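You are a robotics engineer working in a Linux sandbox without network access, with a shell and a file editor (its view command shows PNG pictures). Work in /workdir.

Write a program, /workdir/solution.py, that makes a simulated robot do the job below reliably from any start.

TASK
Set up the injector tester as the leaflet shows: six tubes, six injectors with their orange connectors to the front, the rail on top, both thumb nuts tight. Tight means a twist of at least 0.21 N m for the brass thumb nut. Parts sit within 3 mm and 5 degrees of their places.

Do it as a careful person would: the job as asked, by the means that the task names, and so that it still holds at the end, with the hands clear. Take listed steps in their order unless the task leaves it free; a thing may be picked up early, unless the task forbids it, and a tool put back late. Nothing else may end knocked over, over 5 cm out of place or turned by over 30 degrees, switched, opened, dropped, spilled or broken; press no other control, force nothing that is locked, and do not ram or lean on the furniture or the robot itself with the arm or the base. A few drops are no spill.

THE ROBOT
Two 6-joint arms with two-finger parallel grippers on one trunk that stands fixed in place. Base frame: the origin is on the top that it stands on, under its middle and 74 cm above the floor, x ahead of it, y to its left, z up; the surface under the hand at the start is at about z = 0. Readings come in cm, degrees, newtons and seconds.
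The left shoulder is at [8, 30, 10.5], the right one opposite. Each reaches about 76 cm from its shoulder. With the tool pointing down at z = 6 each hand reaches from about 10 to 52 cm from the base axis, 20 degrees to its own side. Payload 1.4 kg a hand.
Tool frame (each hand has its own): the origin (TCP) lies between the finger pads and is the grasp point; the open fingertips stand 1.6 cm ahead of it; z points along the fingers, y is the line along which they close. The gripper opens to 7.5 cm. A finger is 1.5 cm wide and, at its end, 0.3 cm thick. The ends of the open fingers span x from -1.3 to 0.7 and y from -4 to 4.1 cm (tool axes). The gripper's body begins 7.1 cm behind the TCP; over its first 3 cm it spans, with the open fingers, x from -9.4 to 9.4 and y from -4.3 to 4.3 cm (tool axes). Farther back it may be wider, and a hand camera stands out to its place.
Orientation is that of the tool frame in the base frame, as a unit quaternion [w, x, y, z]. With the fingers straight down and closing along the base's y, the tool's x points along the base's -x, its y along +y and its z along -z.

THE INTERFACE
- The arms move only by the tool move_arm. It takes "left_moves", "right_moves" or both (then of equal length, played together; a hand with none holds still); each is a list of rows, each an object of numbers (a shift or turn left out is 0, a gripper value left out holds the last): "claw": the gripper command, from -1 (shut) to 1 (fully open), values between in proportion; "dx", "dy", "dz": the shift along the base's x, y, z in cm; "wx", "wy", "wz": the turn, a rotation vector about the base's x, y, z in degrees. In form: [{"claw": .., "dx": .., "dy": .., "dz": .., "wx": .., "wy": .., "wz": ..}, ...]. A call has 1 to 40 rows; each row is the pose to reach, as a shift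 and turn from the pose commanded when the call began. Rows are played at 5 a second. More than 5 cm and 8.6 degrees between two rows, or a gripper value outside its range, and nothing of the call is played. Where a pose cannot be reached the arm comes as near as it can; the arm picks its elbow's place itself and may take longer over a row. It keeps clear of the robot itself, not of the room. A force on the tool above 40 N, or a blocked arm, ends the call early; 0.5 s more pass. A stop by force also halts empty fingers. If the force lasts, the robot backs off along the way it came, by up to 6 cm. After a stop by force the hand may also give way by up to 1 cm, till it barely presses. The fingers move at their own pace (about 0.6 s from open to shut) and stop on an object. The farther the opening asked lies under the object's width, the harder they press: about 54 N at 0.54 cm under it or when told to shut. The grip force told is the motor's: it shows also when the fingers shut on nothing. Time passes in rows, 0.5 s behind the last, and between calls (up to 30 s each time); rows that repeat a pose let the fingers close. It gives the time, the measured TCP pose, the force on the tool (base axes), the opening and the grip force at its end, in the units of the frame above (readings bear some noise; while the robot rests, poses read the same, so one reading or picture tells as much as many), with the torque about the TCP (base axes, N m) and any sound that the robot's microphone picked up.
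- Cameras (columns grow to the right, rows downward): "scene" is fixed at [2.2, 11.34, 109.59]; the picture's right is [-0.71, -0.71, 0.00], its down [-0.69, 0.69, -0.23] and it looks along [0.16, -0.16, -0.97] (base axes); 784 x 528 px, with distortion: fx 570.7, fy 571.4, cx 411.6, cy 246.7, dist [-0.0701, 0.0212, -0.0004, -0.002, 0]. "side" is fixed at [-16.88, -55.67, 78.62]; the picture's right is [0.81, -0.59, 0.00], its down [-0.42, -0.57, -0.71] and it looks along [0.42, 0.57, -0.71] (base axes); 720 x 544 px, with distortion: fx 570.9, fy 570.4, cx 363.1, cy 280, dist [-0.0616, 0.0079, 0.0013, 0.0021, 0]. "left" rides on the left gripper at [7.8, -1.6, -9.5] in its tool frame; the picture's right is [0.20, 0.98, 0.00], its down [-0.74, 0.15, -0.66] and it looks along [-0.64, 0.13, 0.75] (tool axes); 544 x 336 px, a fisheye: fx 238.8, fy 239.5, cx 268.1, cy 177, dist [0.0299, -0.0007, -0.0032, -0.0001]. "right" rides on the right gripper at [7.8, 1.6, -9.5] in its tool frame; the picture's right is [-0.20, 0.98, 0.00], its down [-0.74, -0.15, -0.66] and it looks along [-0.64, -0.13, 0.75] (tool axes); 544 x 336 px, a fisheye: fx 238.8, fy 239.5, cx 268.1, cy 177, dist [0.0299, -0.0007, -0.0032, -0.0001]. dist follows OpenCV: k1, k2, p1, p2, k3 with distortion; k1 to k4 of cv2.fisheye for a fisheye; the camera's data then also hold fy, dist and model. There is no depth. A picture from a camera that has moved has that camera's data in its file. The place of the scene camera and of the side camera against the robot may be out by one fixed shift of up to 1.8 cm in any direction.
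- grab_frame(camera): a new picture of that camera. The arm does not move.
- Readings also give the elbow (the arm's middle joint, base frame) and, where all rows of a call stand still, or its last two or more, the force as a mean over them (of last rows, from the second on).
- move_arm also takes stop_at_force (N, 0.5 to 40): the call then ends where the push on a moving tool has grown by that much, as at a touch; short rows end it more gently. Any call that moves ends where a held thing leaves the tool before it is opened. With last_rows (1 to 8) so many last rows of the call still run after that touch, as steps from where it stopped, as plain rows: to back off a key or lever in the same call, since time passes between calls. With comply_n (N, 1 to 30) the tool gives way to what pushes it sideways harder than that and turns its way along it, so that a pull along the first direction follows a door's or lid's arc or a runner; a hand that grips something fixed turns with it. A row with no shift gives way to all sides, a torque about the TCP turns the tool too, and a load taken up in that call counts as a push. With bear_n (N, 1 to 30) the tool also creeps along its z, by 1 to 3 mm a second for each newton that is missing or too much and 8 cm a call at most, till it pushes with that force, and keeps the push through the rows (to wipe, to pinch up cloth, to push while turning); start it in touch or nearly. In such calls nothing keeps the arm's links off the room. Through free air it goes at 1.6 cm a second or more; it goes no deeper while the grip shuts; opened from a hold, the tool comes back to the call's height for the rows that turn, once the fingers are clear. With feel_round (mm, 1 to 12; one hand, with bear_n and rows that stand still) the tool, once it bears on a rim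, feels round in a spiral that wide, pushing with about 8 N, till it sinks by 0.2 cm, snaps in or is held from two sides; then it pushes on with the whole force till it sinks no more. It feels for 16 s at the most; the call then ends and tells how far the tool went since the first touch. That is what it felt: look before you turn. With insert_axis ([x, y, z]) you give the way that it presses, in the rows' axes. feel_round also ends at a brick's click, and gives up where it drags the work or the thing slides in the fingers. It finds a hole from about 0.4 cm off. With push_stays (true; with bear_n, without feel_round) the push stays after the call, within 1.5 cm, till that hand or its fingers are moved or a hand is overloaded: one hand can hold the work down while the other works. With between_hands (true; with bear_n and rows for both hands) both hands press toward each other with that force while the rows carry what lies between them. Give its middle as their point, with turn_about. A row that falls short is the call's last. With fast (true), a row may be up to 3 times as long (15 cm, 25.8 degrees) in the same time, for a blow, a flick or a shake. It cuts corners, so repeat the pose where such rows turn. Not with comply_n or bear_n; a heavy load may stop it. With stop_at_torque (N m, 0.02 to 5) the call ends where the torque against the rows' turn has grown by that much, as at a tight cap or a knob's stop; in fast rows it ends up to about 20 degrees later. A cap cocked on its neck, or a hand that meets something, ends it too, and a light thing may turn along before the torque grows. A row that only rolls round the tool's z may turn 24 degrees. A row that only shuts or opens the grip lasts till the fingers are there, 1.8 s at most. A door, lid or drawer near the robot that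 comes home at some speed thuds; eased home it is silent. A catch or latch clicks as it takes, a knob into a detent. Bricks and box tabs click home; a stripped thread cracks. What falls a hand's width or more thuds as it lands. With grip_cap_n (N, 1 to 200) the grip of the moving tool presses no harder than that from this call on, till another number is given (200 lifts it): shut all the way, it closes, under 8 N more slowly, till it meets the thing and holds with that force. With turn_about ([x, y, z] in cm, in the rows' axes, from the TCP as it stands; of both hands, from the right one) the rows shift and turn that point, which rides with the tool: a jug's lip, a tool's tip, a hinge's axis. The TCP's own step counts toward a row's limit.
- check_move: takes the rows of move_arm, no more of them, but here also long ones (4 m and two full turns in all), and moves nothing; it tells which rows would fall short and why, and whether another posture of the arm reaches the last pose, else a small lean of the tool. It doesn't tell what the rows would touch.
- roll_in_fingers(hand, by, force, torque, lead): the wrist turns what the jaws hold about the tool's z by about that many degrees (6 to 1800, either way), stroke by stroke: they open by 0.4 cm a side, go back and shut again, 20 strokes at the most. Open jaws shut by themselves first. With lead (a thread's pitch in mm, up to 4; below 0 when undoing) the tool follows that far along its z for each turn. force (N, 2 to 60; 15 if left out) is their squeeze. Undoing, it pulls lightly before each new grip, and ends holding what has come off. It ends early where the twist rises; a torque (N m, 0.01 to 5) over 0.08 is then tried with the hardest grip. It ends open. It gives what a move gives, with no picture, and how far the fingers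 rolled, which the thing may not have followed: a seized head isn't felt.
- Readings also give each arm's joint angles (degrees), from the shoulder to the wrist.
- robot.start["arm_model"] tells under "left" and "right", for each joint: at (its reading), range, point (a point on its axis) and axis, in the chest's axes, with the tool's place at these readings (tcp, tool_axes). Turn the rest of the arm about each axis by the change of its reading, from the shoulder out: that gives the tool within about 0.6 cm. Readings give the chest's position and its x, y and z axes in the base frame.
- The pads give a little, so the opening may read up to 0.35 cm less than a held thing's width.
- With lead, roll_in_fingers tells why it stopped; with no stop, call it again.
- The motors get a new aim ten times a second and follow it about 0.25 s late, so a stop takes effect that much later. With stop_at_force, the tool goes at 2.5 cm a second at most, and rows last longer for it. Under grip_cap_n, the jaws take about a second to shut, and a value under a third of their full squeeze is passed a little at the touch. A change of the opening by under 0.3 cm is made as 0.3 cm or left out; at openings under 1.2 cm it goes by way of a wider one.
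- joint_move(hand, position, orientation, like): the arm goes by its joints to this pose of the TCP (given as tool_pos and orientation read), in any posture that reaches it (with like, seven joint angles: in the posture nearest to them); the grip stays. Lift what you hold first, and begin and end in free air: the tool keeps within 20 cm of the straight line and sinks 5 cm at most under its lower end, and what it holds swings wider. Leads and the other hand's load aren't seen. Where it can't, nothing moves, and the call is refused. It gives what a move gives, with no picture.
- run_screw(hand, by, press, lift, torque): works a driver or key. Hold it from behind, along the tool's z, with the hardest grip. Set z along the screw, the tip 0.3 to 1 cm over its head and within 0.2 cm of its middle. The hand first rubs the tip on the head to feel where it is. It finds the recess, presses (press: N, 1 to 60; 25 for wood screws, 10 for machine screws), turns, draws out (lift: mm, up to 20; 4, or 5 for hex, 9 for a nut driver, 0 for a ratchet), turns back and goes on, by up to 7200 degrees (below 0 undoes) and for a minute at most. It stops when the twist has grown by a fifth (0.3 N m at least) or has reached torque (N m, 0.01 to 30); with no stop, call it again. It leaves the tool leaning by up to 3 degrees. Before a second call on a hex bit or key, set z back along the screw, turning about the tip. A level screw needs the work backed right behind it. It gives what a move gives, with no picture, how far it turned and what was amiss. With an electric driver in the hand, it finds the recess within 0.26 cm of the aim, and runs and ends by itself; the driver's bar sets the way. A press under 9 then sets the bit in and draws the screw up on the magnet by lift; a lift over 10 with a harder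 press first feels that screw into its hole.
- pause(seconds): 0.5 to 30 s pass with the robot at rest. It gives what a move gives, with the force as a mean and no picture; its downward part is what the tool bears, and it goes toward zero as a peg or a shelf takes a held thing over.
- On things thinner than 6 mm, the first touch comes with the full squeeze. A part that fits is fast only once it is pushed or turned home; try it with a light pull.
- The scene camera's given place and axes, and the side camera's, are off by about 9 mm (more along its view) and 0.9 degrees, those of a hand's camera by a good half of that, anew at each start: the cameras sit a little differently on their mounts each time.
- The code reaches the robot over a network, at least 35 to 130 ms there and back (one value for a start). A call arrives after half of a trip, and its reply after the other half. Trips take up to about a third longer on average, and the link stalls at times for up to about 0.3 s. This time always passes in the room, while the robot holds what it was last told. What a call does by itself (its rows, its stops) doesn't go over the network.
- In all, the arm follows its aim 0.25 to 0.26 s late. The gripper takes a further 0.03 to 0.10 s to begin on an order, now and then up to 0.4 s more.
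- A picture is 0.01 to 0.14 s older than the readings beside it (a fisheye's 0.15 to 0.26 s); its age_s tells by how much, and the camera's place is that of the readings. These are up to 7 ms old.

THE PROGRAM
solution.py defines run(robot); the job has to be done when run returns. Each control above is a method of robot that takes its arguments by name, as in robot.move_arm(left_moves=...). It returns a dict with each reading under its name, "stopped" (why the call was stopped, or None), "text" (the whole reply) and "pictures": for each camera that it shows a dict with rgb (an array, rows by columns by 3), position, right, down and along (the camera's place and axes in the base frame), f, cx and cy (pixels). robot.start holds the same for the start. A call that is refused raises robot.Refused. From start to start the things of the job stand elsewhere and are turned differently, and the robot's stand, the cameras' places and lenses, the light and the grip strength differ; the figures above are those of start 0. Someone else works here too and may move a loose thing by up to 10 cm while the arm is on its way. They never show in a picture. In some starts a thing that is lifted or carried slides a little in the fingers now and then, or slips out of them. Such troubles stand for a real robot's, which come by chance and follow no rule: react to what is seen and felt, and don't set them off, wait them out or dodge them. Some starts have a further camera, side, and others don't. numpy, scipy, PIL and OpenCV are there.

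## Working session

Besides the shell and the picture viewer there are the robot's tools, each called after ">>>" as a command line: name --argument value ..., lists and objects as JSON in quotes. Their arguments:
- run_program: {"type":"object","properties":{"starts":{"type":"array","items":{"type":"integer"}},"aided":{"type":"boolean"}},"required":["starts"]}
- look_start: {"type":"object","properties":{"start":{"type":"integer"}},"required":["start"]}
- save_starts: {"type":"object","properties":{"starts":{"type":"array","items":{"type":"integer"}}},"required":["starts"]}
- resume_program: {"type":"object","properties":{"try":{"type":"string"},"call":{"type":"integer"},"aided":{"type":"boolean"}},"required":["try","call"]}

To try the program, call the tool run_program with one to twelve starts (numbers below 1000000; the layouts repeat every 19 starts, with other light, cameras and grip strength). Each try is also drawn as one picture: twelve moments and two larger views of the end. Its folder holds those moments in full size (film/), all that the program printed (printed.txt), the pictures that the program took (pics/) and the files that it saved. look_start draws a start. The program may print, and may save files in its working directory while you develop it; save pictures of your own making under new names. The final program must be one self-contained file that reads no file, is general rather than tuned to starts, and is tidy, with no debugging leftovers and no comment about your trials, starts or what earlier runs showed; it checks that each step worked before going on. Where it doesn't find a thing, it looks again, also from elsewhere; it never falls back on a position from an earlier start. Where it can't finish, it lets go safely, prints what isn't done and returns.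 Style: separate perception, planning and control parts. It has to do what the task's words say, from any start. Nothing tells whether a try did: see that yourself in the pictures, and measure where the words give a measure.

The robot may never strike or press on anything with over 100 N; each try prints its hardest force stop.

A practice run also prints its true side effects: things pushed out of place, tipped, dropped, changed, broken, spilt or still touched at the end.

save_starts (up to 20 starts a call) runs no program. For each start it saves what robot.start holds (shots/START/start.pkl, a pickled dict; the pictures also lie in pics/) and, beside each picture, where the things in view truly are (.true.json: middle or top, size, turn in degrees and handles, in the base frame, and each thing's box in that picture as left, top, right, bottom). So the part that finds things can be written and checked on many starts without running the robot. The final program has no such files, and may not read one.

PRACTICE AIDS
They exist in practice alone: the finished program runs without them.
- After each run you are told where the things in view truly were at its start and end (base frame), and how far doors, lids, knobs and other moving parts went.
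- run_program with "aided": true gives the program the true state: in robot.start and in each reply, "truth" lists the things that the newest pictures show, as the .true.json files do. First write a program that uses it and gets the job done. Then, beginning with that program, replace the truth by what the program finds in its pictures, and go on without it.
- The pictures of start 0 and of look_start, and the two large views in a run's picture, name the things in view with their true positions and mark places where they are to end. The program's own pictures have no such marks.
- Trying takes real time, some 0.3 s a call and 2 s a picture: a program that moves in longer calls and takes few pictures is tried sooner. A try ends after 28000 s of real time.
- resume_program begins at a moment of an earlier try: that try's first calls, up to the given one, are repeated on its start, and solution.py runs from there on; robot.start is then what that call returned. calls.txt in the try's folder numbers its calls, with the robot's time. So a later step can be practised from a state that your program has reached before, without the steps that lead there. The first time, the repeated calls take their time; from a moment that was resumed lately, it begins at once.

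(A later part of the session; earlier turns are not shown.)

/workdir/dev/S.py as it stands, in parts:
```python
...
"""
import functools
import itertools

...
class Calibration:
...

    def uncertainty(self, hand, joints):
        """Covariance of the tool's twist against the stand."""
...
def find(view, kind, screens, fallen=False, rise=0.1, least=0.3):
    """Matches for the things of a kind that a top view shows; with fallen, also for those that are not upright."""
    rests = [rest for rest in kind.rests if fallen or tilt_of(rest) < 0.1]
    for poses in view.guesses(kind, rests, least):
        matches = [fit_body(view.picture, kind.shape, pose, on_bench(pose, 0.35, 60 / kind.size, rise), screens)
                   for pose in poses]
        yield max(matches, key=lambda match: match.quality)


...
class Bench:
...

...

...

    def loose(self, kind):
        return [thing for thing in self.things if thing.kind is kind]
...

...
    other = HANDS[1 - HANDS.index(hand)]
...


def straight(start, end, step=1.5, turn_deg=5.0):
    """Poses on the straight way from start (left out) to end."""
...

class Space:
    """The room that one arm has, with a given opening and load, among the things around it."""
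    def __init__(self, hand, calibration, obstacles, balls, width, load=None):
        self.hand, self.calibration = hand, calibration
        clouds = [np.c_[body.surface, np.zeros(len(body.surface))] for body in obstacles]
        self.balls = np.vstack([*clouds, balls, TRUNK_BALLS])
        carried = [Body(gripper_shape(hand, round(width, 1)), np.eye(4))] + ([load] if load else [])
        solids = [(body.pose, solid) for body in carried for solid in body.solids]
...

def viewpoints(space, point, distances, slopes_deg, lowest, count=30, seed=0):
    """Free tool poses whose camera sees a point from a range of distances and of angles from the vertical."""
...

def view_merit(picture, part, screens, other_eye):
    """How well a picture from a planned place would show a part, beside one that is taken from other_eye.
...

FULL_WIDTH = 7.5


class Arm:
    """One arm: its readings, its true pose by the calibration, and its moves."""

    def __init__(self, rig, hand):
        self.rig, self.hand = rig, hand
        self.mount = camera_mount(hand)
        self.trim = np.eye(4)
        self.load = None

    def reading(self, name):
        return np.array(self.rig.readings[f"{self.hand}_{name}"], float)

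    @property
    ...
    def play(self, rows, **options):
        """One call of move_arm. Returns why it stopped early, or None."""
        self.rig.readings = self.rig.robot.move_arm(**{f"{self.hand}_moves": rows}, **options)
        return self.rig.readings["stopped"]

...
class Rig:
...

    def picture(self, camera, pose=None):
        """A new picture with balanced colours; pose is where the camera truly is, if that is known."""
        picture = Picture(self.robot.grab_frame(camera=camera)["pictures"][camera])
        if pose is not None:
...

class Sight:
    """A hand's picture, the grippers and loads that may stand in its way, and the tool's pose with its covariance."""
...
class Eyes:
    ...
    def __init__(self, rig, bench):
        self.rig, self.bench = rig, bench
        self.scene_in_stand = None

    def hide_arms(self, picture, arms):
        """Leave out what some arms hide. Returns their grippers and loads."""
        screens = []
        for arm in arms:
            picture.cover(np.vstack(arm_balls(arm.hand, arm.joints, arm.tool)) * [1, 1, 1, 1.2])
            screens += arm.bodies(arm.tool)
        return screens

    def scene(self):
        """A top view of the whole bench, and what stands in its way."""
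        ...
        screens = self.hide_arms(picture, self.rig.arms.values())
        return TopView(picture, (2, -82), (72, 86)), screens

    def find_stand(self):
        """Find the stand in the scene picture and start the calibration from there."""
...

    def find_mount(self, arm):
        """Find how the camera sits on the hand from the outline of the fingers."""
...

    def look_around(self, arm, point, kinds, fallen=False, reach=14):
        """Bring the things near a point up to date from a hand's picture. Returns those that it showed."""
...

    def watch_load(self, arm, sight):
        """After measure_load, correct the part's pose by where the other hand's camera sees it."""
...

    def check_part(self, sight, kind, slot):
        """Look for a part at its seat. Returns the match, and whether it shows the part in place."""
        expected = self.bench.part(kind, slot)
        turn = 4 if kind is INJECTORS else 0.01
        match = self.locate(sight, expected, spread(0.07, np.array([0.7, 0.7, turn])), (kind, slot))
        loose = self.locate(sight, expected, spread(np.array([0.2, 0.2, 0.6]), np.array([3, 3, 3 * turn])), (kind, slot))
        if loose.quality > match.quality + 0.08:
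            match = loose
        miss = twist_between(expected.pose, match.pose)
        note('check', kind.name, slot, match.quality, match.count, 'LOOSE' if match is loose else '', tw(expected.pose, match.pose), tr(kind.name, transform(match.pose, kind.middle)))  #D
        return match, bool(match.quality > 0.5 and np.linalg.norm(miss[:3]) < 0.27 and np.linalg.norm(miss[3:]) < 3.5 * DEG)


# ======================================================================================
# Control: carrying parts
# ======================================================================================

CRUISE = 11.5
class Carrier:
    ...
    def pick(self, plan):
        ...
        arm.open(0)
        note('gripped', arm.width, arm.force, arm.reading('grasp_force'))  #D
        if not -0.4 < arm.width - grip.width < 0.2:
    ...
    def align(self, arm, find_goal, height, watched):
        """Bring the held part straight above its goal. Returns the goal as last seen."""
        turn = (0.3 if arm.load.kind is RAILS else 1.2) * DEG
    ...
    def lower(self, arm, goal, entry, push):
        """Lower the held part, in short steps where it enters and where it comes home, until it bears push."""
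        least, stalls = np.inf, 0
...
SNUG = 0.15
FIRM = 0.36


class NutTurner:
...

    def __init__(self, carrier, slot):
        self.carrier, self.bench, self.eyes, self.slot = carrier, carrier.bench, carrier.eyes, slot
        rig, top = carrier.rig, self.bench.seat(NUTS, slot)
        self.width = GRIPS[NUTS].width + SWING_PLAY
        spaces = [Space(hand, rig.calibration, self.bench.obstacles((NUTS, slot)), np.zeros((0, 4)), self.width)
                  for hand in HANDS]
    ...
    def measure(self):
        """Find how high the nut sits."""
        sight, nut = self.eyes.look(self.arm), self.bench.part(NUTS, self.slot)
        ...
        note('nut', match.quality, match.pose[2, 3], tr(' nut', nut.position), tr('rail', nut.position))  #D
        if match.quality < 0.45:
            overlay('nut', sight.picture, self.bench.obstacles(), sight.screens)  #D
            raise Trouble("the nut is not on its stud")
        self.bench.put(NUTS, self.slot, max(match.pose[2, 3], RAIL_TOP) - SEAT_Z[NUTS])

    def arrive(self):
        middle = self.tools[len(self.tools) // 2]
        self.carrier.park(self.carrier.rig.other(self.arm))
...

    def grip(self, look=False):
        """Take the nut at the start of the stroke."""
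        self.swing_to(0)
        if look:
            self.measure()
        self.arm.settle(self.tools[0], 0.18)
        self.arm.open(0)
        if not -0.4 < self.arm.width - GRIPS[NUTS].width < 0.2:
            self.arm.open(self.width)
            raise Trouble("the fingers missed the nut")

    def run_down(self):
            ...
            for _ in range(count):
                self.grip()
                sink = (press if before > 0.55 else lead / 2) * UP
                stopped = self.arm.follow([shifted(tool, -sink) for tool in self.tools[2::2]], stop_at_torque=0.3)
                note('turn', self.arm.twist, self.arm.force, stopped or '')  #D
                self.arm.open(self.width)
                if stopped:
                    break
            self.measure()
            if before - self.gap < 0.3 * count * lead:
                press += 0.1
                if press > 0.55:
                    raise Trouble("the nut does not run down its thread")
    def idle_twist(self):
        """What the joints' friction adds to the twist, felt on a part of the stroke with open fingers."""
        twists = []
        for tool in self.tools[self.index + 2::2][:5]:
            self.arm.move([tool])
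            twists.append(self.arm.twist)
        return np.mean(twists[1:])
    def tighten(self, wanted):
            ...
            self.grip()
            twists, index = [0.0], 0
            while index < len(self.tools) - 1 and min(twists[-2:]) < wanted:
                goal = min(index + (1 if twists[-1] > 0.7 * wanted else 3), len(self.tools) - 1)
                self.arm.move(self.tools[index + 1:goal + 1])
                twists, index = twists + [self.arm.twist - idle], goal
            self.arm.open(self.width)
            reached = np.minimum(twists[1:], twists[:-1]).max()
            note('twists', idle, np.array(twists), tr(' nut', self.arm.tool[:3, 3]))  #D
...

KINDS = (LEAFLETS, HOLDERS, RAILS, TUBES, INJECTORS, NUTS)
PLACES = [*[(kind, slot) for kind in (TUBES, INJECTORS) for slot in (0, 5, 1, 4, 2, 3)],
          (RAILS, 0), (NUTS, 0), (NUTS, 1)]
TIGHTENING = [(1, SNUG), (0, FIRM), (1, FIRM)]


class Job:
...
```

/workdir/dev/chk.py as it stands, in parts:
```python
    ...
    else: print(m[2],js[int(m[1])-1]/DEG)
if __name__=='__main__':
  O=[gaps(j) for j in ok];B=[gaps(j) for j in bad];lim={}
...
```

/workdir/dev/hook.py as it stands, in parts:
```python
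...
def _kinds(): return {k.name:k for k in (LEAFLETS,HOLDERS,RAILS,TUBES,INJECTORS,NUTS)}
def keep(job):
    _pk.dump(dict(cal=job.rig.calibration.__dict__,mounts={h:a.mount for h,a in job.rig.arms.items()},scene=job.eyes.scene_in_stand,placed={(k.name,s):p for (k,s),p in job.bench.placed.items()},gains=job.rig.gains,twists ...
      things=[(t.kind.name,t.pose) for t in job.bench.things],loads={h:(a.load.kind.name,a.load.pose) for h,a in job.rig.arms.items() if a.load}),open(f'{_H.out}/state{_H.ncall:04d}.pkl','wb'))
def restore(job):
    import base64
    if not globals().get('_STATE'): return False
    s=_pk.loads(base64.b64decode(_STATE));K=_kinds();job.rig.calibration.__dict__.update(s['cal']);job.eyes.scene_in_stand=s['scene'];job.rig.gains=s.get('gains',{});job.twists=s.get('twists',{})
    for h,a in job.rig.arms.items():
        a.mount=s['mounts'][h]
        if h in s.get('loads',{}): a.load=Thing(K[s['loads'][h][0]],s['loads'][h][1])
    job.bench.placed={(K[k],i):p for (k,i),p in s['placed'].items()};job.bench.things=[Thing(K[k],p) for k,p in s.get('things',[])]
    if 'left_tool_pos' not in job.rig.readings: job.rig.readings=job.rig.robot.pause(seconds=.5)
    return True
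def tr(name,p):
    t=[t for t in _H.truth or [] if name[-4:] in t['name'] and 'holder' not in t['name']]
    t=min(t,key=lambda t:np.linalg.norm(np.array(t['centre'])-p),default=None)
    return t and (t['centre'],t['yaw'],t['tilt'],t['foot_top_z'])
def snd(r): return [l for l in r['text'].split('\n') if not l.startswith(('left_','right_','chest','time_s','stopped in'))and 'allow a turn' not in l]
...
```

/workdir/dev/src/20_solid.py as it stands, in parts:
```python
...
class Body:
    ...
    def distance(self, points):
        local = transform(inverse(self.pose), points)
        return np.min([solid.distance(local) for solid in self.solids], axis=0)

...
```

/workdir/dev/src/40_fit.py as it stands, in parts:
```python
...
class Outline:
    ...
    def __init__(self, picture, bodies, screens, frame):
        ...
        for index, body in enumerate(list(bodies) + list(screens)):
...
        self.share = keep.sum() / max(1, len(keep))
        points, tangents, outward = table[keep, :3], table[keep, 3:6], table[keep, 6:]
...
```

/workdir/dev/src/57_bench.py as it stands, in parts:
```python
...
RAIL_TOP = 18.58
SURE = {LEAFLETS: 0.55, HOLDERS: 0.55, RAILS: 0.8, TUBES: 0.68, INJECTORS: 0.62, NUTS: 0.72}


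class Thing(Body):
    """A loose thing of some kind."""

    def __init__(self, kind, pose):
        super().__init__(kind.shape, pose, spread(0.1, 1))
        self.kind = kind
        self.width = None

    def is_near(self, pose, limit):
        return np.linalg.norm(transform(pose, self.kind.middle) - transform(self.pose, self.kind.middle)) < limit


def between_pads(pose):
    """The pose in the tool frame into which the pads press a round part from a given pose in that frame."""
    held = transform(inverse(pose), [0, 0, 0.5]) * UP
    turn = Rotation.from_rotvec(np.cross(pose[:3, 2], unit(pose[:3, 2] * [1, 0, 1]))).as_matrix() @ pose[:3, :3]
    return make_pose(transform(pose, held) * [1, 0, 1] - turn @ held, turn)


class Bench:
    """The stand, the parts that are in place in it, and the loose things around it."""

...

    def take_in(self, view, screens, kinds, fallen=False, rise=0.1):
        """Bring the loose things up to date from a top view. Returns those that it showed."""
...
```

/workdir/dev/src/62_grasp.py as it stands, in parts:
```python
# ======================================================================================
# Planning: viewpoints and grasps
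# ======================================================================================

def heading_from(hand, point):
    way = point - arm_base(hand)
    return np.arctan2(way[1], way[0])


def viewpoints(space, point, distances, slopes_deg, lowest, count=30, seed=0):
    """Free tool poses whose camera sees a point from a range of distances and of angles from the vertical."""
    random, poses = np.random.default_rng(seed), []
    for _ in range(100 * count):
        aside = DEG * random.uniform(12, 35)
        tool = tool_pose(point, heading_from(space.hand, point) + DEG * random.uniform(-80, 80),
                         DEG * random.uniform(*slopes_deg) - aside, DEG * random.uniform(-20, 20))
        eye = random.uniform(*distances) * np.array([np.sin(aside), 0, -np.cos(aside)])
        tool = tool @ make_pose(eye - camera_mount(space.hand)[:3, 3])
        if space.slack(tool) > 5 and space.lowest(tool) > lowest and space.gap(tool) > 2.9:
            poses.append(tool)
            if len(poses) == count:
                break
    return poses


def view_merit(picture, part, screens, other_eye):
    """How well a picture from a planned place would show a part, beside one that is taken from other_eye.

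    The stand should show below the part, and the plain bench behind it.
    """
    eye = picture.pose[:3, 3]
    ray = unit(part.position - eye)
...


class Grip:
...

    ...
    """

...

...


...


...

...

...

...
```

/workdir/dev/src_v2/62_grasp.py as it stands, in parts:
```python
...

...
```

```bash
cd /workdir/dev
python3 - <<'E'
from ed import sub
sub('20','''        return np.min([solid.distance(local) for solid in self.solids], axis=0)
''','''        return np.min([solid.distance(local) for solid in self.solids], axis=0)

    def hides(self, eye, points, margin=0.1):
        back = inverse(self.pose)
        eye, points = transform(back, eye), transform(back, points)
        return np.any([solid.hides(eye, points, margin) for solid in self.solids], axis=0)
''')
sub('40','''            back = inverse(body.pose)
            tested = np.flatnonzero(keep & (owners != index))
            local_eye, local = transform(back, eye), transform(back, table[tested, :3])
            local += 0.3 * unit(local_eye - local)
            for solid in body.solids:
                keep[tested[solid.hides(local_eye, local, 0.1)]] = False
''','''            tested = keep & (owners != index)
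            keep[tested] = ~body.hides(eye, table[tested, :3] + 0.3 * unit(eye - table[tested, :3]))
''')
s=open('src/62_grasp.py').read()
a=s.index('class Grip:');b=s.index('class Stroke:')
s=s[:a]+'''class Grip:
    """A place at which a part is held, and what it costs to use it.

    The point at height on the part's axis lies depth ahead of the TCP, where the part is width wide.
    There the part may rock by about rock degrees between the pads.
    """

    def __init__(self, height, depth, width, tilts, headings=range(-180, 180, 10), cost=0.0, rock=0.3):
        self.height, self.depth, self.width, self.cost, self.rock = height, depth, width, cost, rock
        self.tilts, self.headings = np.arange(tilts[0], tilts[1] + 1, 7.5), headings

    def tool(self, heading, tilt):
        """The tool's pose in the part's frame."""
        return tool_pose(self.height * UP, heading, tilt) @ make_pose([0, 0, -self.depth])


NUT_RIM = Grip(1.39, 0.7, 2.78, (-45, 180))
GRIPS = {TUBES: [Grip(9.1, 0.3, 3.0, (-60, 120)), Grip(5.0, 0.4, 3.0, (-120, 120), cost=6)],
         INJECTORS: [Grip(4.2, 0.7, 1.88, (-60, 60), (-10, 0, 10, 170, 180, -170)),
                     Grip(6.25, 0.95, 1.38, (-105, 105), cost=5, rock=1.0),
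                     Grip(2.2, 0.95, 1.86, (-120, 120), cost=12)],
         RAILS: [Grip(3.5, 0.9, 1.4, (-45, 90), rock=1.0), Grip(1.6, 0.3, 2.54, (-45, 60), (-90, 90), cost=2)],
         NUTS: [NUT_RIM, Grip(1.05, 1.15, 2.78, (-172.5, 180), cost=8)]}
SYMMETRY_DEG = {TUBES: 10, INJECTORS: 360, RAILS: 180, NUTS: 10}


class Hold:
    """One way for a hand to hold a part: tool poses in the part's frame that its symmetry makes alike."""

    def __init__(self, kind, hand, grip, tilt, headings):
        self.kind, self.hand, self.grip = kind, hand, grip
        self.tools = [grip.tool(heading * DEG, tilt * DEG) for heading in headings]
        self.cost = grip.cost + min((tilt / 30) ** 2, 6) + 6 * (tilt < 0)
        if kind is INJECTORS:
            self.cost += 8 * (headings[0] / 180) ** 2

    @functools.cached_property
    def fits(self):
        """Whether the part is clear of the hand, but for the pads."""
        points = transform(inverse(self.tools[0]), surface_points(self.kind.shape))
        balls = HAND_BALLS[self.hand]
        return (cdist(points, balls[:, :3]) > balls[:, 3]).all() and all(
            Body(gripper_shape(self.hand, round(self.grip.width + play, 1)), np.eye(4)).distance(points).min() > 0
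            for play in (0.1, 0.8, 1.5))


@functools.lru_cache(maxsize=None)
def holds_of(kind):
    period = SYMMETRY_DEG[kind]
    return [Hold(kind, hand, grip, tilt, [heading for heading in grip.headings if heading % period == phase])
            for hand in HANDS for grip in GRIPS[kind] for tilt in grip.tilts
            for phase in sorted({heading % period for heading in grip.headings})]


'''+s[b:].replace('GRIPS[NUTS]','NUT_RIM')
open('src/62_grasp.py','w').write(s)
open('src/64_plan.py','w').write('''# ======================================================================================
# Planning: transfers of parts
# ======================================================================================

# How far above its seat a part begins to enter it, and how much higher it is lined up.
ENTRY = {TUBES: 4.7, INJECTORS: 1.6, RAILS: 4.6, NUTS: 1.3}
HOVER = 0.8


class Stance:
    """A tool pose at a part, the opening of the fingers there, the shift by which they leave, and its cost."""

    def __init__(self, tool, width, back, cost):
        self.tool, self.width, self.back, self.cost = tool, width, back, cost


class Station:
    """A pose at which a part lies or may be put, and the stances in which it can be held there."""

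    def __init__(self, bench, kind, pose, thing=None, plays=(2.0, 1.0)):
        self.part, self.kind, self.thing, self.plays = Body(kind.shape, pose), kind, thing, plays
        self.entry = ENTRY[kind] if bench.is_in_stand(pose) else 1.8
        self.calibration = bench.calibration
        self.obstacles = bench.obstacles(*([thing] if thing else bench.occupants(kind, pose)))
        self.space = functools.lru_cache(maxsize=None)(self._space)
        self.stance = functools.lru_cache(maxsize=None)(self._best_stance)

    def _space(self, hand, width):
        return Space(hand, self.calibration, self.obstacles, parked_berth(hand), width)

    def _best_stance(self, hold):
        best = None
        for cost, index in sorted((self.reach_cost(hold, tool), k) for k, tool in enumerate(hold.tools)):
            if cost + 1.5 >= (best.cost if best else np.inf):
                break
            best = cheapest([best, self.stance_at(hold, hold.tools[index])])
        return best

    def reach_cost(self, hold, in_part):
        """How awkward a tool pose is for the arm."""
        tool = self.part.pose @ in_part
        if tool[2, 2] > -0.45 or abs(tool[2, 1]) > 0.4:
            return np.inf
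        slack = joint_slack(self.calibration.joints(hold.hand, shifted(tool, (self.entry + HOVER) * UP)))
        if slack > 2.5:
            slack = min(slack, joint_slack(self.calibration.joints(hold.hand, tool)))
        return 8 / min(slack, 20) + 15 * tool[2, 1] ** 2 if slack > 2.5 else np.inf

    def hidden_share(self, hand, tool):
        eye, points = (tool @ camera_mount(hand))[:3, 3], self.part.surface[::3]
        return np.mean(np.any([body.hides(eye, points) for body in self.obstacles], axis=0))

    def stance_at(self, hold, in_part, least=0.1):
        """The best stance for a tool pose in the part's frame, or None if there is no room."""
        tool, stances = self.part.pose @ in_part, []
        cost = self.reach_cost(hold, in_part)
        clear = max(self.part.surface[:, 2].max() - tool[2, 3] + 2.5, 3.0)
        for play in self.plays if cost < np.inf and hold.fits else ():
            space = self.space(hold.hand, hold.grip.width + play)
            if space.lowest(tool) < least:
                continue
            gap = space.least_gap([tool, *straight(tool, shifted(tool, (self.entry + HOVER) * UP), 2.0)], least)
            for way in (UP, unit(UP - tool[:3, 2]), -tool[:3, 2]) if gap >= least else ():
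                back = way * clear / way[2]
                room = min(gap, space.least_gap(straight(tool, shifted(tool, back), 2.0), least))
                if room >= least:
                    stances.append(Stance(tool, hold.grip.width + play, back, cost + 2 / np.clip(room, 0.05, 1.5)
                                          + 3 * (play < self.plays[0]) - 0.1 * space.gap(shifted(tool, back))))
            if gap > 0.7 and stances:
                break
        best = cheapest(stances)
        if best and self.thing:
            best.cost += 8 * self.hidden_share(hold.hand, tool) ** 2
        return best


def cheapest(options):
    return min((option for option in options if option), key=lambda option: option.cost, default=None)


class Transfer:
    """A plan to take a part at one station and to put it down at another."""

    def __init__(self, hold, origin, target, later_cost):
        self.hold, self.origin, self.target = hold, origin, target
        self.pick, self.place = origin.stance(hold), target.stance(hold)
        self.in_part = inverse(origin.part.pose) @ self.pick.tool
        self.cost = hold.cost + self.pick.cost + self.place.cost + later_cost


def best_transfer(origins, targets):
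    """The cheapest transfer from one of some stations to one of others, which come with their later costs."""
    best = None
    for hold in sorted(holds_of(origins[0].kind), key=lambda hold: hold.cost):
        for target, later_cost in targets.items():
            for origin in origins:
                if best and hold.cost + later_cost + 3 >= best.cost:
                    break
                if len(targets) == 1 and not target.stance(hold):
                    break
                if origin.stance(hold) and target.stance(hold):
                    best = cheapest([best, Transfer(hold, origin, target, later_cost)])
    return best


def resting_places(bench, kind):
    """Stations at which a part can be put down to be taken in another way."""
    poses, spots = [], []
    obstacles = np.vstack([*[np.c_[body.surface, 0 * body.surface[:, 0]] for body in bench.obstacles()], TRUNK_BALLS])

    def clearance(points):
        return (cdist(points[:, :2], obstacles[:, :2]) - obstacles[:, 3]).min(1)

    grid = transform(bench.stand.pose, patch(np.arange(-17, 15, 2.0), np.arange(-38, 39, 2.0), 0))
    grid = grid[grid[:, 0] > 14]
    for spot in grid[np.argsort(-clearance(grid))]:
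        if len(spots) < 6 and all(np.linalg.norm(spot - other) > 14 for other in spots):
            spots.append(spot)
    for spot, rest in itertools.product(spots, LAID_DOWN[kind]):
        pose = shifted(rest, spot - transform(rest, kind.middle) * [1, 1, 0])
        if clearance(Body(kind.shape, pose).surface[::2]).min() > 2.0:
            poses.append(pose)
    if kind is INJECTORS:
        slots = [slot for slot in range(6) if (TUBES, slot) in bench.placed and (kind, slot) not in bench.placed]
        poses += [bench.seat(kind, slot) @ turn for slot in slots[::2] for turn in turns(UPRIGHT, 30)]
    return [Station(bench, kind, pose) for pose in poses]


LAID_DOWN = {TUBES: [UPRIGHT, *turns(lying(1.5), 60)], INJECTORS: turns(lying(0.93, 83), 60) + turns(lying(0.93, -83), 60),
             RAILS: turns(UPRIGHT, 30, -90, 89), NUTS: [UPRIGHT, *turns(lying(1.39), 60)]}
REGRASP_COST = 8.0


def plan_transfer(bench, things, targets):
    """The first transfer of the best chain that brings one of some things to one of some stations, or None."""
    origins = [Station(bench, thing.kind, thing.pose, thing) for thing in things]
    targets, rests, best = dict.fromkeys(targets, 0.0), None, None
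    for legs in range(1, 5):
        best = cheapest([best, best_transfer(origins, targets)])
        if best and best.cost < 32 * legs:
            break
        rests = resting_places(bench, things[0].kind) if rests is None else [r for r in rests if r not in targets]
        onward = {rest: best_transfer([rest], targets) for rest in rests}
        targets = {rest: transfer.cost + REGRASP_COST for rest, transfer in onward.items() if transfer}
    return best


''')
sub('60','''def straight(start''','''def parked_berth(hand):
    """The berth of the other arm while it is parked."""
    other = HANDS[1 - HANDS.index(hand)]
    return berth(other, solve_joints(other, park_pose(other)), park_pose(other))


def straight(start''')
sub('57','''    def loose(self, kind):''','''    def is_in_stand(self, pose):
        x, y, z = transform(inverse(self.calibration.stand), pose[:3, 3])
        return abs(x) < 2.5 and abs(y) < 17 and z > 1.5 and tilt_of(pose) < 0.4

    def occupants(self, kind, pose):
        """The loose things of a kind that are in the way of another one at a pose."""
        return [thing for thing in self.loose(kind) if thing.distance(Body(kind.shape, pose).surface).min() < 0.2]

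    def loose(self, kind):''')
E
./mk.sh
cat > t_plan.py <<'E'
from world import *
import sys
def ds(p):
    g=GRIPS[p.hold.kind].index(p.hold.grip);h,t=hd(p.in_part)
    return f"{p.hold.hand[0]}{'' if not g else 'g%d'%g}:{t}"+(f'h{h}' if p.hold.kind in(INJECTORS,RAILS) and h else '')+f'/{p.pick.cost:.0f}+{p.place.cost:.0f}'
def solve(b,k,slot,out,only=None):
    for leg in range(5):
        seat=Station(b,k,b.seat(k,slot),plays=(0.7,))
        things=only or b.occupants(k,seat.part.pose) or [t for t in b.loose(k) if b.is_in_stand(t.pose)] or b.loose(k)
        p=plan_transfer(b,things,[seat])
        if p is None: out.append(k.name[:3]+' NONE');b.things.remove(things[0]);break
        out.append(ds(p))
        if p.target is seat: b.things.remove(p.origin.thing);break
        p.origin.thing.pose=p.place.tool@inverse(p.in_part);out[-1]+='>(%d,%d,%d|%d)'%(*p.origin.thing.position,yaw_of(p.origin.thing.pose)/DEG)
    b.put(k,slot)
if __name__=='__main__':
  for s in map(int,sys.argv[1:]):
    b=world(s);out=[];t0=time.time()
    for k,slot in PLACES:
        if slot==0: out.append('|')
        solve(b,k,slot,out)
    print(s,' '.join(out),f'{time.time()-t0:.0f}s',flush=True)
E
export OMP_NUM_THREADS=1; (timeout 500 python3 t_plan.py 0 3 > o1 2>&1 &  timeout 500 python3 t_plan.py 11 14 > o2 2>&1; wait); cat o1 o2
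```

```text
0 | l:7/1+3 l:38/1+2 l:15/1+2 l:30/2+1 l:15/1+2 l:30/2+2 | r:37h10/2+5 rg1:30h-10/2+2 r:30/4+3 r:15h10/2+2 r:23h10/2+2 rg1:23h50/2+2 | l:30h-50/1+2 | l:30/1+2 r:23/1+3 15s
3 | l:7/1+2 l:38/1+2 l:15/1+2 l:23/1+2 l:15/1+2 l:23/1+2 | lg1:15h-60/2+2 rg1:30h-10/2+2 lg1:23h-50/2+1 rg1:22h40/2+2 lg1:30h-60/2+1 lg1:37h-80/2+1 | l:30h-60/1+2 | l:30/1+2 r:30/1+2 20s
11 | l:7/1+3 l:38/1+1 l:15/1+2 l:30/1+1 l:23/1+1 l:30/1+2 | rg1:30h20/2+2 rg1:22h-10/2+3 r:22h10/2+2 r:15h10/2+2 r:15h10/4+2 rg1:15h60/3+2 | l:38h110/1+1 | l:30/1+2 r:23/2+3 17s
14 | r:38/1+2 r:37/1+2 r:23/1+2 r:22/1+2 r:22/1+2 r:30/2+2 | r:45h10/1+3 r:60/2+3 r:15/1+2 r:15/2+2 r:15/2+2 r:15/1+2 | r:0h70/2+1>(16,-63,0|-90) r:30h20/1+2 | r:30/1+2 r:23/1+3 17s
```

```bash
cd /workdir/dev; python3 - <<'E'
from ed import sub
s=open('src/62_grasp.py').read()
a=s.index('class Hold:');b=s.index('class Stroke:')
s=s[:a]+'''class Hold:
    """One way for a hand to hold a part: a tool pose in the part's frame, and those that its symmetry makes alike."""

    def __init__(self, kind, hand, grip, tool, cost=0.0):
        self.kind, self.hand, self.grip, self.cost = kind, hand, grip, cost
        self.tools = turns(tool, SYMMETRY_DEG[kind], 0, 359)

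    def fits(self):
        """Whether the part is clear of the hand, but for the pads."""
        points = transform(inverse(self.tools[0]), surface_points(self.kind.shape))
        balls = HAND_BALLS[self.hand]
        return (cdist(points, balls[:, :3]) > balls[:, 3]).all() and all(
            Body(gripper_shape(self.hand, round(self.grip.width + play, 1)), np.eye(4)).distance(points).min() > 0
            for play in (0.1, 0.8, 1.5))


@functools.lru_cache(maxsize=None)
def holds_of(kind):
    """All holds for a kind. In the cheap ones the tool is steep and the camera sees the part's side and front."""
    holds = []
    for hand, grip in itertools.product(HANDS, GRIPS[kind]):
        for heading, tilt in itertools.product(grip.headings, grip.tilts):
            if -SYMMETRY_DEG[kind] <= 2 * heading < SYMMETRY_DEG[kind]:
                cost = grip.cost + min((tilt / 30) ** 2, 6) + 6 * (tilt < 0) + (kind is INJECTORS) * (heading / 64) ** 2
                holds.append(Hold(kind, hand, grip, grip.tool(heading * DEG, tilt * DEG), cost))
    return sorted(filter(Hold.fits, holds), key=lambda hold: hold.cost)


'''+s[b:]
s=s.replace('(-10, 0, 10, 170, 180, -170)','(-180, -170, -10, 0, 10, 170)')
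open('src/62_grasp.py','w').write(s)
sub('64','if cost < np.inf and hold.fits else ()','if cost < np.inf else ()')
sub('64','''        self.calibration = bench.calibration
''','''        self.calibration, self.to_stand = bench.calibration, inverse(bench.stand.pose)
''')
s=open('src/64_plan.py').read()
a=s.index('class Transfer:')
s=s[:a]+'''class Transfer:
    """A plan to take a part at one station and to put it down at another."""

    def __init__(self, hold, origin, target, cost):
        self.hold, self.origin, self.target = hold, origin, target
        self.pick = origin.stance(hold)
        self.in_part = inverse(origin.part.pose) @ self.pick.tool
        self.cost = cost + self.pick.cost + target.stance(hold).cost


def best_transfer(origins, targets, failed=()):
    """The cheapest transfer from one of some stations to one of others, which come with their later costs.

    Holds that are like those that have failed cost more.
    """
    best = None
    for hold in holds_of(origins[0].kind):
        shunned = sum(2 + 4 * (old is hold) for old in failed if (old.hand, old.grip) == (hold.hand, hold.grip))
        for (target, later_cost), origin in itertools.product(targets.items(), origins):
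            cost = hold.cost + shunned + later_cost
            ends = (origin, target) if len(origins) < len(targets) else (target, origin)
            if (not best or cost + 3 < best.cost) and all(end.stance(hold) for end in ends):
                best = cheapest([best, Transfer(hold, origin, target, cost)])
    return best


LAID_DOWN = {TUBES: [UPRIGHT, *turns(lying(1.5), 60)],
             INJECTORS: [*turns(lying(0.93, 83), 60), *turns(lying(0.93, -83), 60)],
             RAILS: turns(UPRIGHT, 30, -90, 89),
             NUTS: [UPRIGHT, *turns(lying(1.39), 60)]}
REGRASP_COST = 8.0


def resting_places(bench, kind):
    """Stations near the stand at which a part can be put down to be taken in another way."""
    obstacles = np.vstack([as_balls(bench.obstacles()), TRUNK_BALLS])

    def clearance(points):
        x, y, _ = transform(inverse(bench.stand.pose), points).T
        to_things = (cdist(points[:, :2], obstacles[:, :2]) - obstacles[:, 3]).min(1)
        return np.min([to_things, points[:, 0] - 6, 26 - x, 46 - np.abs(y)], axis=0)

    grid, spots = transform(bench.stand.pose, patch(np.arange(-20, 21, 2.0), np.arange(-40, 41, 2.0), 0)), []
    for spot in grid[np.argsort(-clearance(grid))]:
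        if len(spots) < 6 and all(np.linalg.norm(spot - other) > 16 for other in spots):
            spots.append(spot)
    poses = [shifted(rest, spot - Body(kind.shape, rest).surface.mean(0) * [1, 1, 0])
             for spot, rest in itertools.product(spots, LAID_DOWN[kind])]
    poses = [pose for pose in poses if clearance(Body(kind.shape, pose).surface[::2]).min() > 2.0]
    if kind is INJECTORS:
        seats = [bench.seat(kind, slot) for slot in range(6) if (kind, slot) not in bench.placed]
        poses += [seat @ turn for seat in seats[::2] for turn in turns(UPRIGHT, 30)]
    return [Station(bench, kind, pose) for pose in poses]


def plan_transfer(bench, things, targets, failed=()):
    """The first transfer of the best chain that brings one of some things to one of some stations, or None."""
    origins = [Station(bench, thing.kind, thing.pose, thing) for thing in things]
    targets, rests, best = dict.fromkeys(targets, 0.0), None, None
    for legs in range(1, 5):
        best = cheapest([best, best_transfer(origins, targets, failed)])
        if best and best.cost < 32 * legs:
            break
        rests = resting_places(bench, things[0].kind) if rests is None else [r for r in rests if r not in targets]
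        onward = {rest: best_transfer([rest], targets) for rest in rests}
        targets = {rest: transfer.cost + REGRASP_COST for rest, transfer in onward.items() if transfer}
    return best


'''
open('src/64_plan.py','w').write(s)
sub('60','''        clouds = [np.c_[body.surface, np.zeros(len(body.surface))] for body in obstacles]
        self.balls = np.vstack([*clouds, balls, TRUNK_BALLS])
''','''        self.balls = np.vstack([as_balls(obstacles), balls, TRUNK_BALLS])
''')
sub('60','''class Space:''','''def as_balls(bodies):
    """The surfaces of some bodies as balls without a radius."""
    points = np.vstack([np.zeros((0, 3)), *[body.surface for body in bodies]])
    return np.c_[points, np.zeros(len(points))]


class Space:''')
# ---- perception
sub('55','''        matches = [fit_body(view.picture, kind.shape, pose, on_bench(pose, 0.35, 60 / kind.size, rise), screens)
                   for pose in poses]
        yield max(matches, key=lambda match: match.quality)
''','''        fits = [(fit_body(view.picture, kind.shape, pose, on_bench(pose, 0.35, 60 / kind.size, rise), screens), pose)
                for pose in poses]
        match, guess = max(fits, key=lambda fit: fit[0].quality)
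        if kind is not STANDS:
            ray = match.pose[:3, 3] - view.picture.pose[:3, 3]
            match.pose = shifted(match.pose, ray * (guess[2, 3] - match.pose[2, 3]) / ray[2])
        yield match
''')
sub('55','''also for those that are not upright."""''','''also for those that are not upright.

    A loose thing is moved along the line of sight to the height at which it rests.
    """''')
s=open('src/57_bench.py').read()
s=s[:s.index('    def take_in')]+'''    def missing(self):
        """The kinds of which fewer things are known than there are."""
        return [kind for kind in KINDS if len(self.loose(kind)) + sum(k is kind for k, _ in self.placed) < kind.number]

    def take_in(self, view, screens, kinds, fallen=False, rise=0.1):
        """Add the things that a top view shows and that are new, and doubt those that it lacks."""
        for kind in kinds:
            hiding = screens + self.obstacles(*[t for t in self.things if t.kind is kind or t.kind is not LEAFLETS])
            matches = [match for match in find(view, kind, hiding, fallen, rise)
                       if match.quality >= FOUND[kind] and match.share > 0.4]
            shown = [Thing(kind, self.part(*key).pose) for key in self.placed if key[0] is kind]
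            for match in sorted(matches, key=lambda match: -match.quality):
                new = Thing(kind, match.pose)
                if len(shown) <= kind.number and not any(new.is_in_line(view.picture, other) for other in shown):
                    shown.append(new)
                    if not any(new.is_like(known) for known in self.loose(kind)):
                        self.things.append(new)
            for thing in self.loose(kind):
                if not any(thing.is_like(other) for other in shown) and self.is_gone(view.picture, thing, screens):
                    thing.trust = DOUBTED

    def is_gone(self, picture, thing, screens):
        match = fit_body(picture, thing.shape, thing.pose, on_bench(thing.pose, 0.5, 3), screens + self.obstacles(thing))
        return match.share > 0.7 and match.quality < FOUND[thing.kind] - 0.15


'''
s=s.replace('''SURE = {LEAFLETS: 0.55, HOLDERS: 0.55, RAILS: 0.8, TUBES: 0.68, INJECTORS: 0.62, NUTS: 0.72}
''','''KINDS = (LEAFLETS, HOLDERS, RAILS, TUBES, INJECTORS, NUTS)
# The least quality of a match for a thing that is found in a top view, and for one that is seen again from near.
FOUND = {LEAFLETS: 0.55, HOLDERS: 0.55, RAILS: 0.8, TUBES: 0.68, INJECTORS: 0.62, NUTS: 0.72}
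SEEN_AGAIN = {LEAFLETS: 0.55, HOLDERS: 0.5, RAILS: 0.58, TUBES: 0.62, INJECTORS: 0.67, NUTS: 0.68}
DOUBTED, BELIEVED, CONFIRMED = range(3)
''')
a=s.index('class Thing');b=s.index('def between_pads')
s=s[:a]+'''class Thing(Body):
    """A loose thing of some kind, and how far its pose is trusted."""

    def __init__(self, kind, pose, trust=DOUBTED):
        super().__init__(kind.shape, pose)
        self.kind, self.trust = kind, trust

    @property
    def middle(self):
        return transform(self.pose, self.kind.middle)

    def is_like(self, other):
        return cdist(self.surface[::2], other.surface).min(1).max() < 2.0

    def is_in_line(self, picture, other):
        """Whether two things would show in the same place of a picture."""
        ray = unit(self.middle - picture.pose[:3, 3])
        return np.linalg.norm(np.cross(ray, other.middle - self.middle)) < max(1.8, 0.2 * self.kind.size)


'''+s[b:]
open('src/57_bench.py','w').write(s)
E
sed -i 's/p.place.cost/p.target.stance(p.hold).cost/; s/p.place.tool/p.target.stance(p.hold).tool/' t_plan.py; ./mk.sh
export OMP_NUM_THREADS=1; (timeout 550 python3 t_plan.py 0 1 2 4 5 6 7 8 9 > o1 2>&1 &  timeout 550 python3 t_plan.py 10 12 13 14 15 16 17 18 > o2 2>&1; wait); cat o1 o2
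```

```text
0 | l:7/1+3 l:38/1+2 l:15/1+2 l:22/1+2 l:15/1+2 l:30/2+2 | r:37h10/2+5 rg1:30h-10/2+2 r:30/4+3 r:15h10/2+2 r:23h10/2+2 rg1:23h50/2+2 | l:30h-50/1+2 | l:30/1+2 r:23/1+3 16s
1 | l:7/1+2 l:37/1+2 l:15/1+2 l:22/1+2 l:15/1+2 l:15/2+2 | rg1:38h50/2+2 rg1:30/2+2 rg1:30h40/2+2 r:15h10/2+2 rg1:30h30/2+1 r:22/2+3 | l:30h-70/1+2 | l:30/1+2 r:30/1+2 17s
2 | l:7/1+3 l:38/1+1 l:15/1+2 l:30/1+1 l:23/1+2 l:30/2+2 | r:38h10/3+5 rg1:23h-10/2+3 r:23h10/2+2 r:15/2+2 r:23h10/2+2 r:15/2+2 | r:30h70/2+2 | l:30/1+2 r:23/2+3 13s
4 | l:7/1+3 l:38/1+1 l:15/1+2 l:30/2+1 l:23/2+1 l:30/1+2 | r:37h10/2+5 rg1:22h-10/2+3 r:22h10/2+2 r:15/2+2 r:15h10/2+2 rg1:23h30/2+2 | r:30h-130/1+2 | l:30/1+2 r:22/1+3 12s
5 | l:8/1+3 l:37/1+1 l:15/1+2 l:30/1+1 l:23/1+1 l:23/19+2 | r:45h10/3+3 r:52h-10/3+3 r:22h10/2+2 r:15/2+2 r:15h10/2+2 r:15h10/2+2 | r:30h70/2+2 | l:30/2+2 r:23/1+3 17s
6 | l:7/1+2 l:38/1+2 l:15/1+2 l:23/1+2 l:15/1+2 l:23/1+2 | rg1:38h50/2+2 rg1:30h-10/2+2 rg1:30h40/2+2 r:23/2+2 rg1:30h30/2+1 rg1:23h40/2+2 | l:30h-60/1+2 | l:30/1+2 r:30/1+2 17s
7 | l:7/1+2 l:38/1+2 l:15/1+2 l:23/1+2 l:23/1+1 l:23/1+2 | l:52/2+3 l:60h-10/3+2 rg1:30h50/2+2 r:15h10/2+2 r:30/3+3 r:30h-10/6+3 | l:30h-60/2+2 | l:30/1+2 r:30/1+2 14s
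8 | l:8/1+3 l:38/1+1 l:15/1+2 l:30/1+1 l:23/1+1 l:23/1+2 | rg1:30h20/2+2 rg1:22h-10/2+3 r:22h10/3+2 r:15h10/2+2 rg1:23h40/2+2 r:15h-10/6+2 | r:30h-120/2+2 | l:30/1+2 r:22/1+3 12s
9 | l:38/1+2 l:37/1+1 l:15/1+2 l:23/1+2 l:15/2+2 l:22/1+2 | l:45h10/3+3 l:60/2+3 l:15/2+2 l:15h-10/2+2 l:15h-10/2+2 l:22h-10/2+2 | l:30h-40/1+2 | l:30/1+2 l:23/1+3 11s
10 | l:7/1+3 l:38/1+1 l:15/1+2 l:30/1+1 l:23/1+1 l:30/1+2 | r:45h10/2+3 rg1:22h-10/2+3 r:23h10/2+2 r:15/2+2 r:23h10/2+2 r:15h10/2+2 | r:30h60/1+2 | l:30/1+2 r:23/1+3 16s
12 | l:7/1+2 l:38/1+2 l:15/1+2 l:22/1+2 l:15/1+2 l:23/1+2 | r:52h10/2+2 rg1:30/2+2 r:37h10/2+2 r:22h10/2+2 r:30h10/4+2 r:22h10/2+2 | l:30h-70/2+2 | l:30/1+2 r:30/1+2 16s
13 | l:7/1+2 r:7/2+2 l:15/1+2 l:23/1+2 l:23/1+1 l:23/5+2 | rg1:30h20/2+2 rg1:15h60/2+3 r:23h10/2+2 r:15h10/2+2 rg1:23h20/2+2 rg1:15h60/2+2 | l:30h110/1+2 | r:30/1+2 r:30/1+3 16s
14 | r:38/1+2 r:38/1+2 r:23/1+2 r:22/1+2 r:22/1+2 r:30/2+2 | r:45h10/1+3 r:60/2+3 r:15/1+2 r:15/2+2 r:15/2+2 r:15/1+2 | r:0h90/1+1>(15,-8,0|0) r:30h20/2+2 | r:30/1+2 r:23/1+3 12s
15 | l:7/1+2 l:38/1+2 l:15/1+2 l:22/1+2 l:15/1+2 l:23/1+2 | rg1:38h50/2+2 l:52h-10/2+3 rg1:30h40/2+2 r:15h10/2+2 r:30/2+3 r:23h10/3+2 | l:30h120/2+2 | l:30/1+2 r:30/2+2 11s
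16 | l:8/1+3 l:38/1+1 l:15/1+2 l:30/1+1 l:22/2+1 l:22/1+2 | rg1:30h20/2+2 rg1:30h-10/2+2 r:23h10/2+2 r:15/2+2 r:22h-10/2+2 rg1:23h40/2+1 | r:30h50/1+2 | l:30/1+2 r:23/1+3 13s
17 | l:7/1+3 l:38/1+1 l:15/1+2 l:30/1+1 l:22/1+1 l:22/2+2 | r:52h10/2+2 r:52h-10/3+3 r:22h10/2+2 r:15/2+2 r:22h10/2+2 r:15/2+2 | l:38h-90/1+3 | l:30/1+2 r:22/1+3 11s
18 | l:38/1+2 l:38/1+1 l:23/1+2 l:22/1+2 l:15/1+3 l:22/1+3 | l:45h10/2+3 l:52h-10/2+3 l:15/2+2 l:15/1+2 l:15/2+2 l:15/1+2 | l:37h30/3+3 | l:30/1+2 l:22/1+3 11s
```

```bash
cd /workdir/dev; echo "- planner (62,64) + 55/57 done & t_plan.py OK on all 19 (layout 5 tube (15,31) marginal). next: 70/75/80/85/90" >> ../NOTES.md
python3 - <<'E'
from ed import sub
sub('70','''FULL_WIDTH = 7.5

''','''FULL_WIDTH = 7.5


class Load(Body):
    """A part in the fingers; its pose is given in the tool frame."""

    def __init__(self, hold, pose):
        super().__init__(hold.kind.shape, between_pads(pose), spread(0.1, 1))
        self.kind, self.hand, self.grip = hold.kind, hold.hand, hold.grip

    @property
    def hold(self):
        return Hold(self.kind, self.hand, self.grip, inverse(self.pose))

''')
sub('70','''        self.rig.readings = self.rig.robot.move_arm(**{f"{self.hand}_moves": rows}, **options)
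''','''        self.rig.readings = self.rig.call("move_arm", **{f"{self.hand}_moves": rows}, **options)
''')
sub('70','''    def picture(self, camera, pose=None):''','''    def call(self, control, **arguments):
        try:
            return getattr(self.robot, control)(**arguments)
        except self.robot.Refused as refusal:
            raise Trouble(f"{control} was refused: {refusal}") from refusal

    def picture(self, camera, pose=None):''')
sub('70','self.robot.grab_frame(camera=camera)','self.call("grab_frame", camera=camera)')
s=open('src/75_eyes.py').read()
s=s.replace('''        self.scene_in_stand = None
''','''        self.scene_in_stand = None
        self.lenses = {}
''',1)
a=s.index('    def find_stand');b=s.index('    def find_mount')
s=s[:a]+'''    def find_stand(self, arm=None):
        """Find the stand in the scene picture, or in that of an arm, and start the calibration from there."""
        view, screens = self.scene()
        scene_pose = view.picture.pose
        if arm:
            view = TopView(self.rig.picture(arm.hand, arm.tool @ arm.mount), *BENCH_AREA)
        match = max(find(view, STANDS, screens, rise=1.0), key=lambda m: m.quality * m.count, default=None)
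        if match is None or match.quality < 0.5:
            return False
        self.rig.calibration.restart(match.pose)
        self.scene_in_stand = inverse(match.pose) @ scene_pose
        return True

    def survey(self, fallen=False):
        """Bring the loose things up to date from the scene picture."""
        view, screens = self.scene()
        self.bench.take_in(view, screens, KINDS, fallen, 0.3)
        note('survey', [(t.kind.name[:3], t.trust, *pz(t.pose)[[0, 1, 4]].round().astype(int).tolist()) for t in self.bench.things])  #D
        overlay('survey', view.picture, self.bench.obstacles(), screens, 1.5)  #D

'''+s[b:]
s=s.replace('TopView(picture, (2, -82), (72, 86)), screens','TopView(picture, *BENCH_AREA), screens')
s=s.replace('class Sight:','BENCH_AREA = (2, -82), (72, 86)\n\n\nclass Sight:')
a=s.index('    def look_around');b=s.index('    def watch_load')
s=s[:a]+'''    def preview(self, arm, tool):
        """A stand-in for the picture that a hand would take at a tool pose."""
        if arm.hand not in self.lenses:
            self.lenses[arm.hand] = self.rig.picture(arm.hand)
        picture = self.lenses[arm.hand]
        picture.pose, picture.open[:] = tool @ arm.mount, 1
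        self.hide_arms(picture, [self.rig.other(arm)])
        return picture

    def look_around(self, sight, point, kinds, reach=15):
        """Bring the things near a point up to date from a hand's picture."""
        self.bench.take_in(TopView(sight.picture, point[:2] - reach, point[:2] + reach), sight.screens, kinds, True)
        note('around', point, [(t.kind.name[:3], t.trust, *pz(t.pose).round(1).tolist()) for t in self.bench.things if t.kind in kinds])  #D
        overlay('around', sight.picture, self.bench.obstacles(), sight.screens)  #D

    def locate(self, sight, body, cov, *without):
        """Fit one body in a sight; without names it among the bench's things."""
        return fit_body(sight.picture, body.shape, body.pose, cov + sight.doubt(body.pose),
                        sight.screens + self.bench.obstacles(*without))

    def see_again(self, sight, thing, shift):
        """Look for a loose thing within about shift of its pose, and bring that up to date if it is there."""
        upright = tilt_of(thing.pose) < 0.1
        turn = 0.01 if upright and thing.kind in (TUBES, NUTS) else 120 * shift / thing.kind.size
        expected = Body(thing.shape, make_pose(thing.position, rot_z(yaw_of(thing.pose))) if upright else thing.pose)
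        covs = [on_bench(expected.pose, scale * shift, scale * turn, 0.1 + 0.1 * scale * shift) for scale in (0.6, 1.6)]
        if not upright:
            covs.append(spread(shift, 0.7 * turn))
        match = max((self.locate(sight, expected, cov, thing) for cov in covs), key=lambda match: match.quality)
        note('  see', thing.kind.name, thing.trust, match.quality, match.count, match.share, tw(thing.pose, match.pose))  #D
        if is_seen(thing.kind, match):
            thing.pose = match.pose
        return match

    def measure_load(self, arm, sight):
        """Find how the part sits in the fingers, where it may have slid. Returns whether it was seen there."""
        load, tool = arm.load, arm.tool
        load.pose = between_pads(load.pose)
        gripper, part = arm.bodies(tool)
        spin = np.r_[0, 0, 0, load.pose[:3, 2]] * (DEG if load.kind in (INJECTORS, RAILS) else 0)
        best = None
        for shift, pitch, turn in ((0.08, 0.7, 2), (0.35, 4, 5), (0.7, 12, 12)):
            cov = spread(np.array([shift, 0.03, shift]), np.array([load.grip.rock, pitch, load.grip.rock]))
            match = fit_outline(sight.picture, [part], [gripper] + self.bench.obstacles(), tool,
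                                cov + np.outer(spin, spin) * turn**2)
            note('  load', shift, match.quality, match.count, tw(tool, match.pose))  #D
            if best is None or match.quality > best.quality + 0.04:
                best = match
            elif best.quality > 0.7:
                break
        if best.quality > 0.5:
            load.pose, load.cov = inverse(tool) @ best.pose @ load.pose, best.cov
        overlay('load', sight.picture, [*arm.bodies(tool), *self.bench.obstacles()])  #D
        return best.quality > 0.5

'''+s[b:]
a=s.index('    def check_part')
s=s[:a]+'''    def check_part(self, sight, kind, slot):
        """Look for a part at its seat. Returns the match, and whether it shows the part in place."""
        expected = self.bench.part(kind, slot)
        turn = 4 if kind is INJECTORS else 0.01
        tilt = min(0.7, 7 / kind.size)
        match, loose = [self.locate(sight, expected, cov, (kind, slot)) for cov in (
            spread(0.07, np.array([tilt, 0.7, turn])),
            spread(np.array([0.2, 0.2, 0.6]), np.array([4 * tilt, 3, 3 * turn])))]
        if loose.quality > match.quality + 0.08:
            match = loose
        miss = twist_between(expected.pose, match.pose)
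        note('check', kind.name, slot, match.quality, match.count, match.share, 'LOOSE' if match is loose else '', tw(expected.pose, match.pose), tr(kind.name, transform(match.pose, kind.middle)))  #D
        return match, bool(match.quality > 0.55 and match.share > 0.3
                           and np.linalg.norm(miss[:3]) < 0.27 and np.linalg.norm(miss[3:]) < 3.5 * DEG)


'''
open('src/75_eyes.py','w').write(s)
sub('57','''class Thing(Body):''','''def is_seen(kind, match):
    return match.quality >= SEEN_AGAIN[kind] and match.share > 0.3


class Thing(Body):''')
old=open('src/80_job.py').read()
nuts=old[old.index('# ======================================================================================\n# Control: turning'):old.index('# ======================================================================================\n# Control: the job')]
open('src/85_nuts.py','w').write(nuts)
import os; os.remove('src/80_job.py')
E
cat > src/78_scout.py <<'E'
# ======================================================================================
# Control: going about and looking
# ======================================================================================

CRUISE = 11.5


class Scout:
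    """Leads the arms about the bench, and takes their cameras to where something has to be looked at."""

    def __init__(self, rig, bench, eyes):
        self.rig, self.bench, self.eyes = rig, bench, eyes
        self.seeds = itertools.count()

    def try_travel(self, arm, pose, height=CRUISE):
        """Go to a pose if there is a free way."""
        way = self.rig.space(arm, self.bench.obstacles(), load=arm.load).way(arm.tool, pose, height)
        if way:
            arm.move(way)
            arm.trim = np.eye(4)
        return way is not None

    def travel(self, arm, pose):
        """Go to a pose; an arm that is hemmed in first feels its way upward."""
        for _ in range(3):
            if self.try_travel(arm, pose):
                return
            arm.follow(straight(arm.tool, shifted(arm.tool, 2 * UP)), stop_at_force=15)
        raise Trouble(f"there is no free way for the {arm.hand} arm")

    def park(self, arm):
        if np.linalg.norm(arm.tool[:3, 3] - park_pose(arm.hand)[:3, 3]) > 5:
            self.travel(arm, park_pose(arm.hand))

    def post(self, arm, point, distances, slopes_deg, lowest, merit, obstacles=()):
        """Take an arm's camera to the best of some places from which it sees a point. Returns whether it got there."""
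        space = self.rig.space(arm, self.bench.obstacles() + list(obstacles), FULL_WIDTH)
        poses = viewpoints(space, point, distances, slopes_deg, lowest, next(self.seeds))
        merits = [merit(pose) for pose in poses]
        note('post', arm.hand, len(poses), max(merits, default=0))  #D
        if not any(merits[k] > 0 and self.try_travel(arm, poses[k]) for k in np.argsort(merits)[:-4:-1]):
            return False
        if arm.width < FULL_WIDTH - 0.5:
            arm.open()
        return True

    def calibrate(self, arm):
        """Look at the stand from several places, each time from where the arm is least well known."""
        calibration = self.rig.calibration

        def merit(tool):
            joints = calibration.joints(arm.hand, tool)
            if not calibration.count(arm.hand):
                return joint_slack(joints)
            return np.linalg.det(calibration.uncertainty(arm.hand, joints))

        for attempt in range(9):
            point = transform(calibration.stand, [0, (0, 5, -5)[attempt % 3], 3])
            if calibration.count(arm.hand) < 6 and self.post(arm, point, (20, 36), (20, 65), CRUISE + 2, merit):
                self.eyes.look(arm)

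    def post_watcher(self, arm):
        """Bring the other hand's camera to where it sees this hand's part from another side, if it can."""
        watcher, (gripper, part) = self.rig.other(arm), arm.bodies(arm.tool)

        def merit(tool):
            screens = [gripper, Body(gripper_shape(watcher.hand, FULL_WIDTH), tool)]
            return side_view_merit(self.eyes.preview(watcher, tool), part, screens, (arm.tool @ arm.mount)[:3, 3])

        return self.post(watcher, part.position, (20, 40), (35, 85), 6, merit, arm.bodies(shifted(arm.tool, -5 * UP)))

    def view(self, body, slopes_deg, *without):
        """A near and open sight of a body from one of the hands, or None; without names it among the bench's things."""
        point = body.surface.mean(0)
        for arm in sorted(self.rig.arms.values(), key=lambda arm: abs(np.linalg.norm(point - arm_base(arm.hand)) - 36)):
            def merit(tool):
                screens = [Body(gripper_shape(arm.hand, FULL_WIDTH), tool), *self.bench.obstacles(*without)]
                return near_view_merit(self.eyes.preview(arm, tool), body, screens)

            self.park(self.rig.other(arm))
            if self.post(arm, point, (17, 34), slopes_deg, CRUISE, merit):
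                return self.eyes.look(arm)
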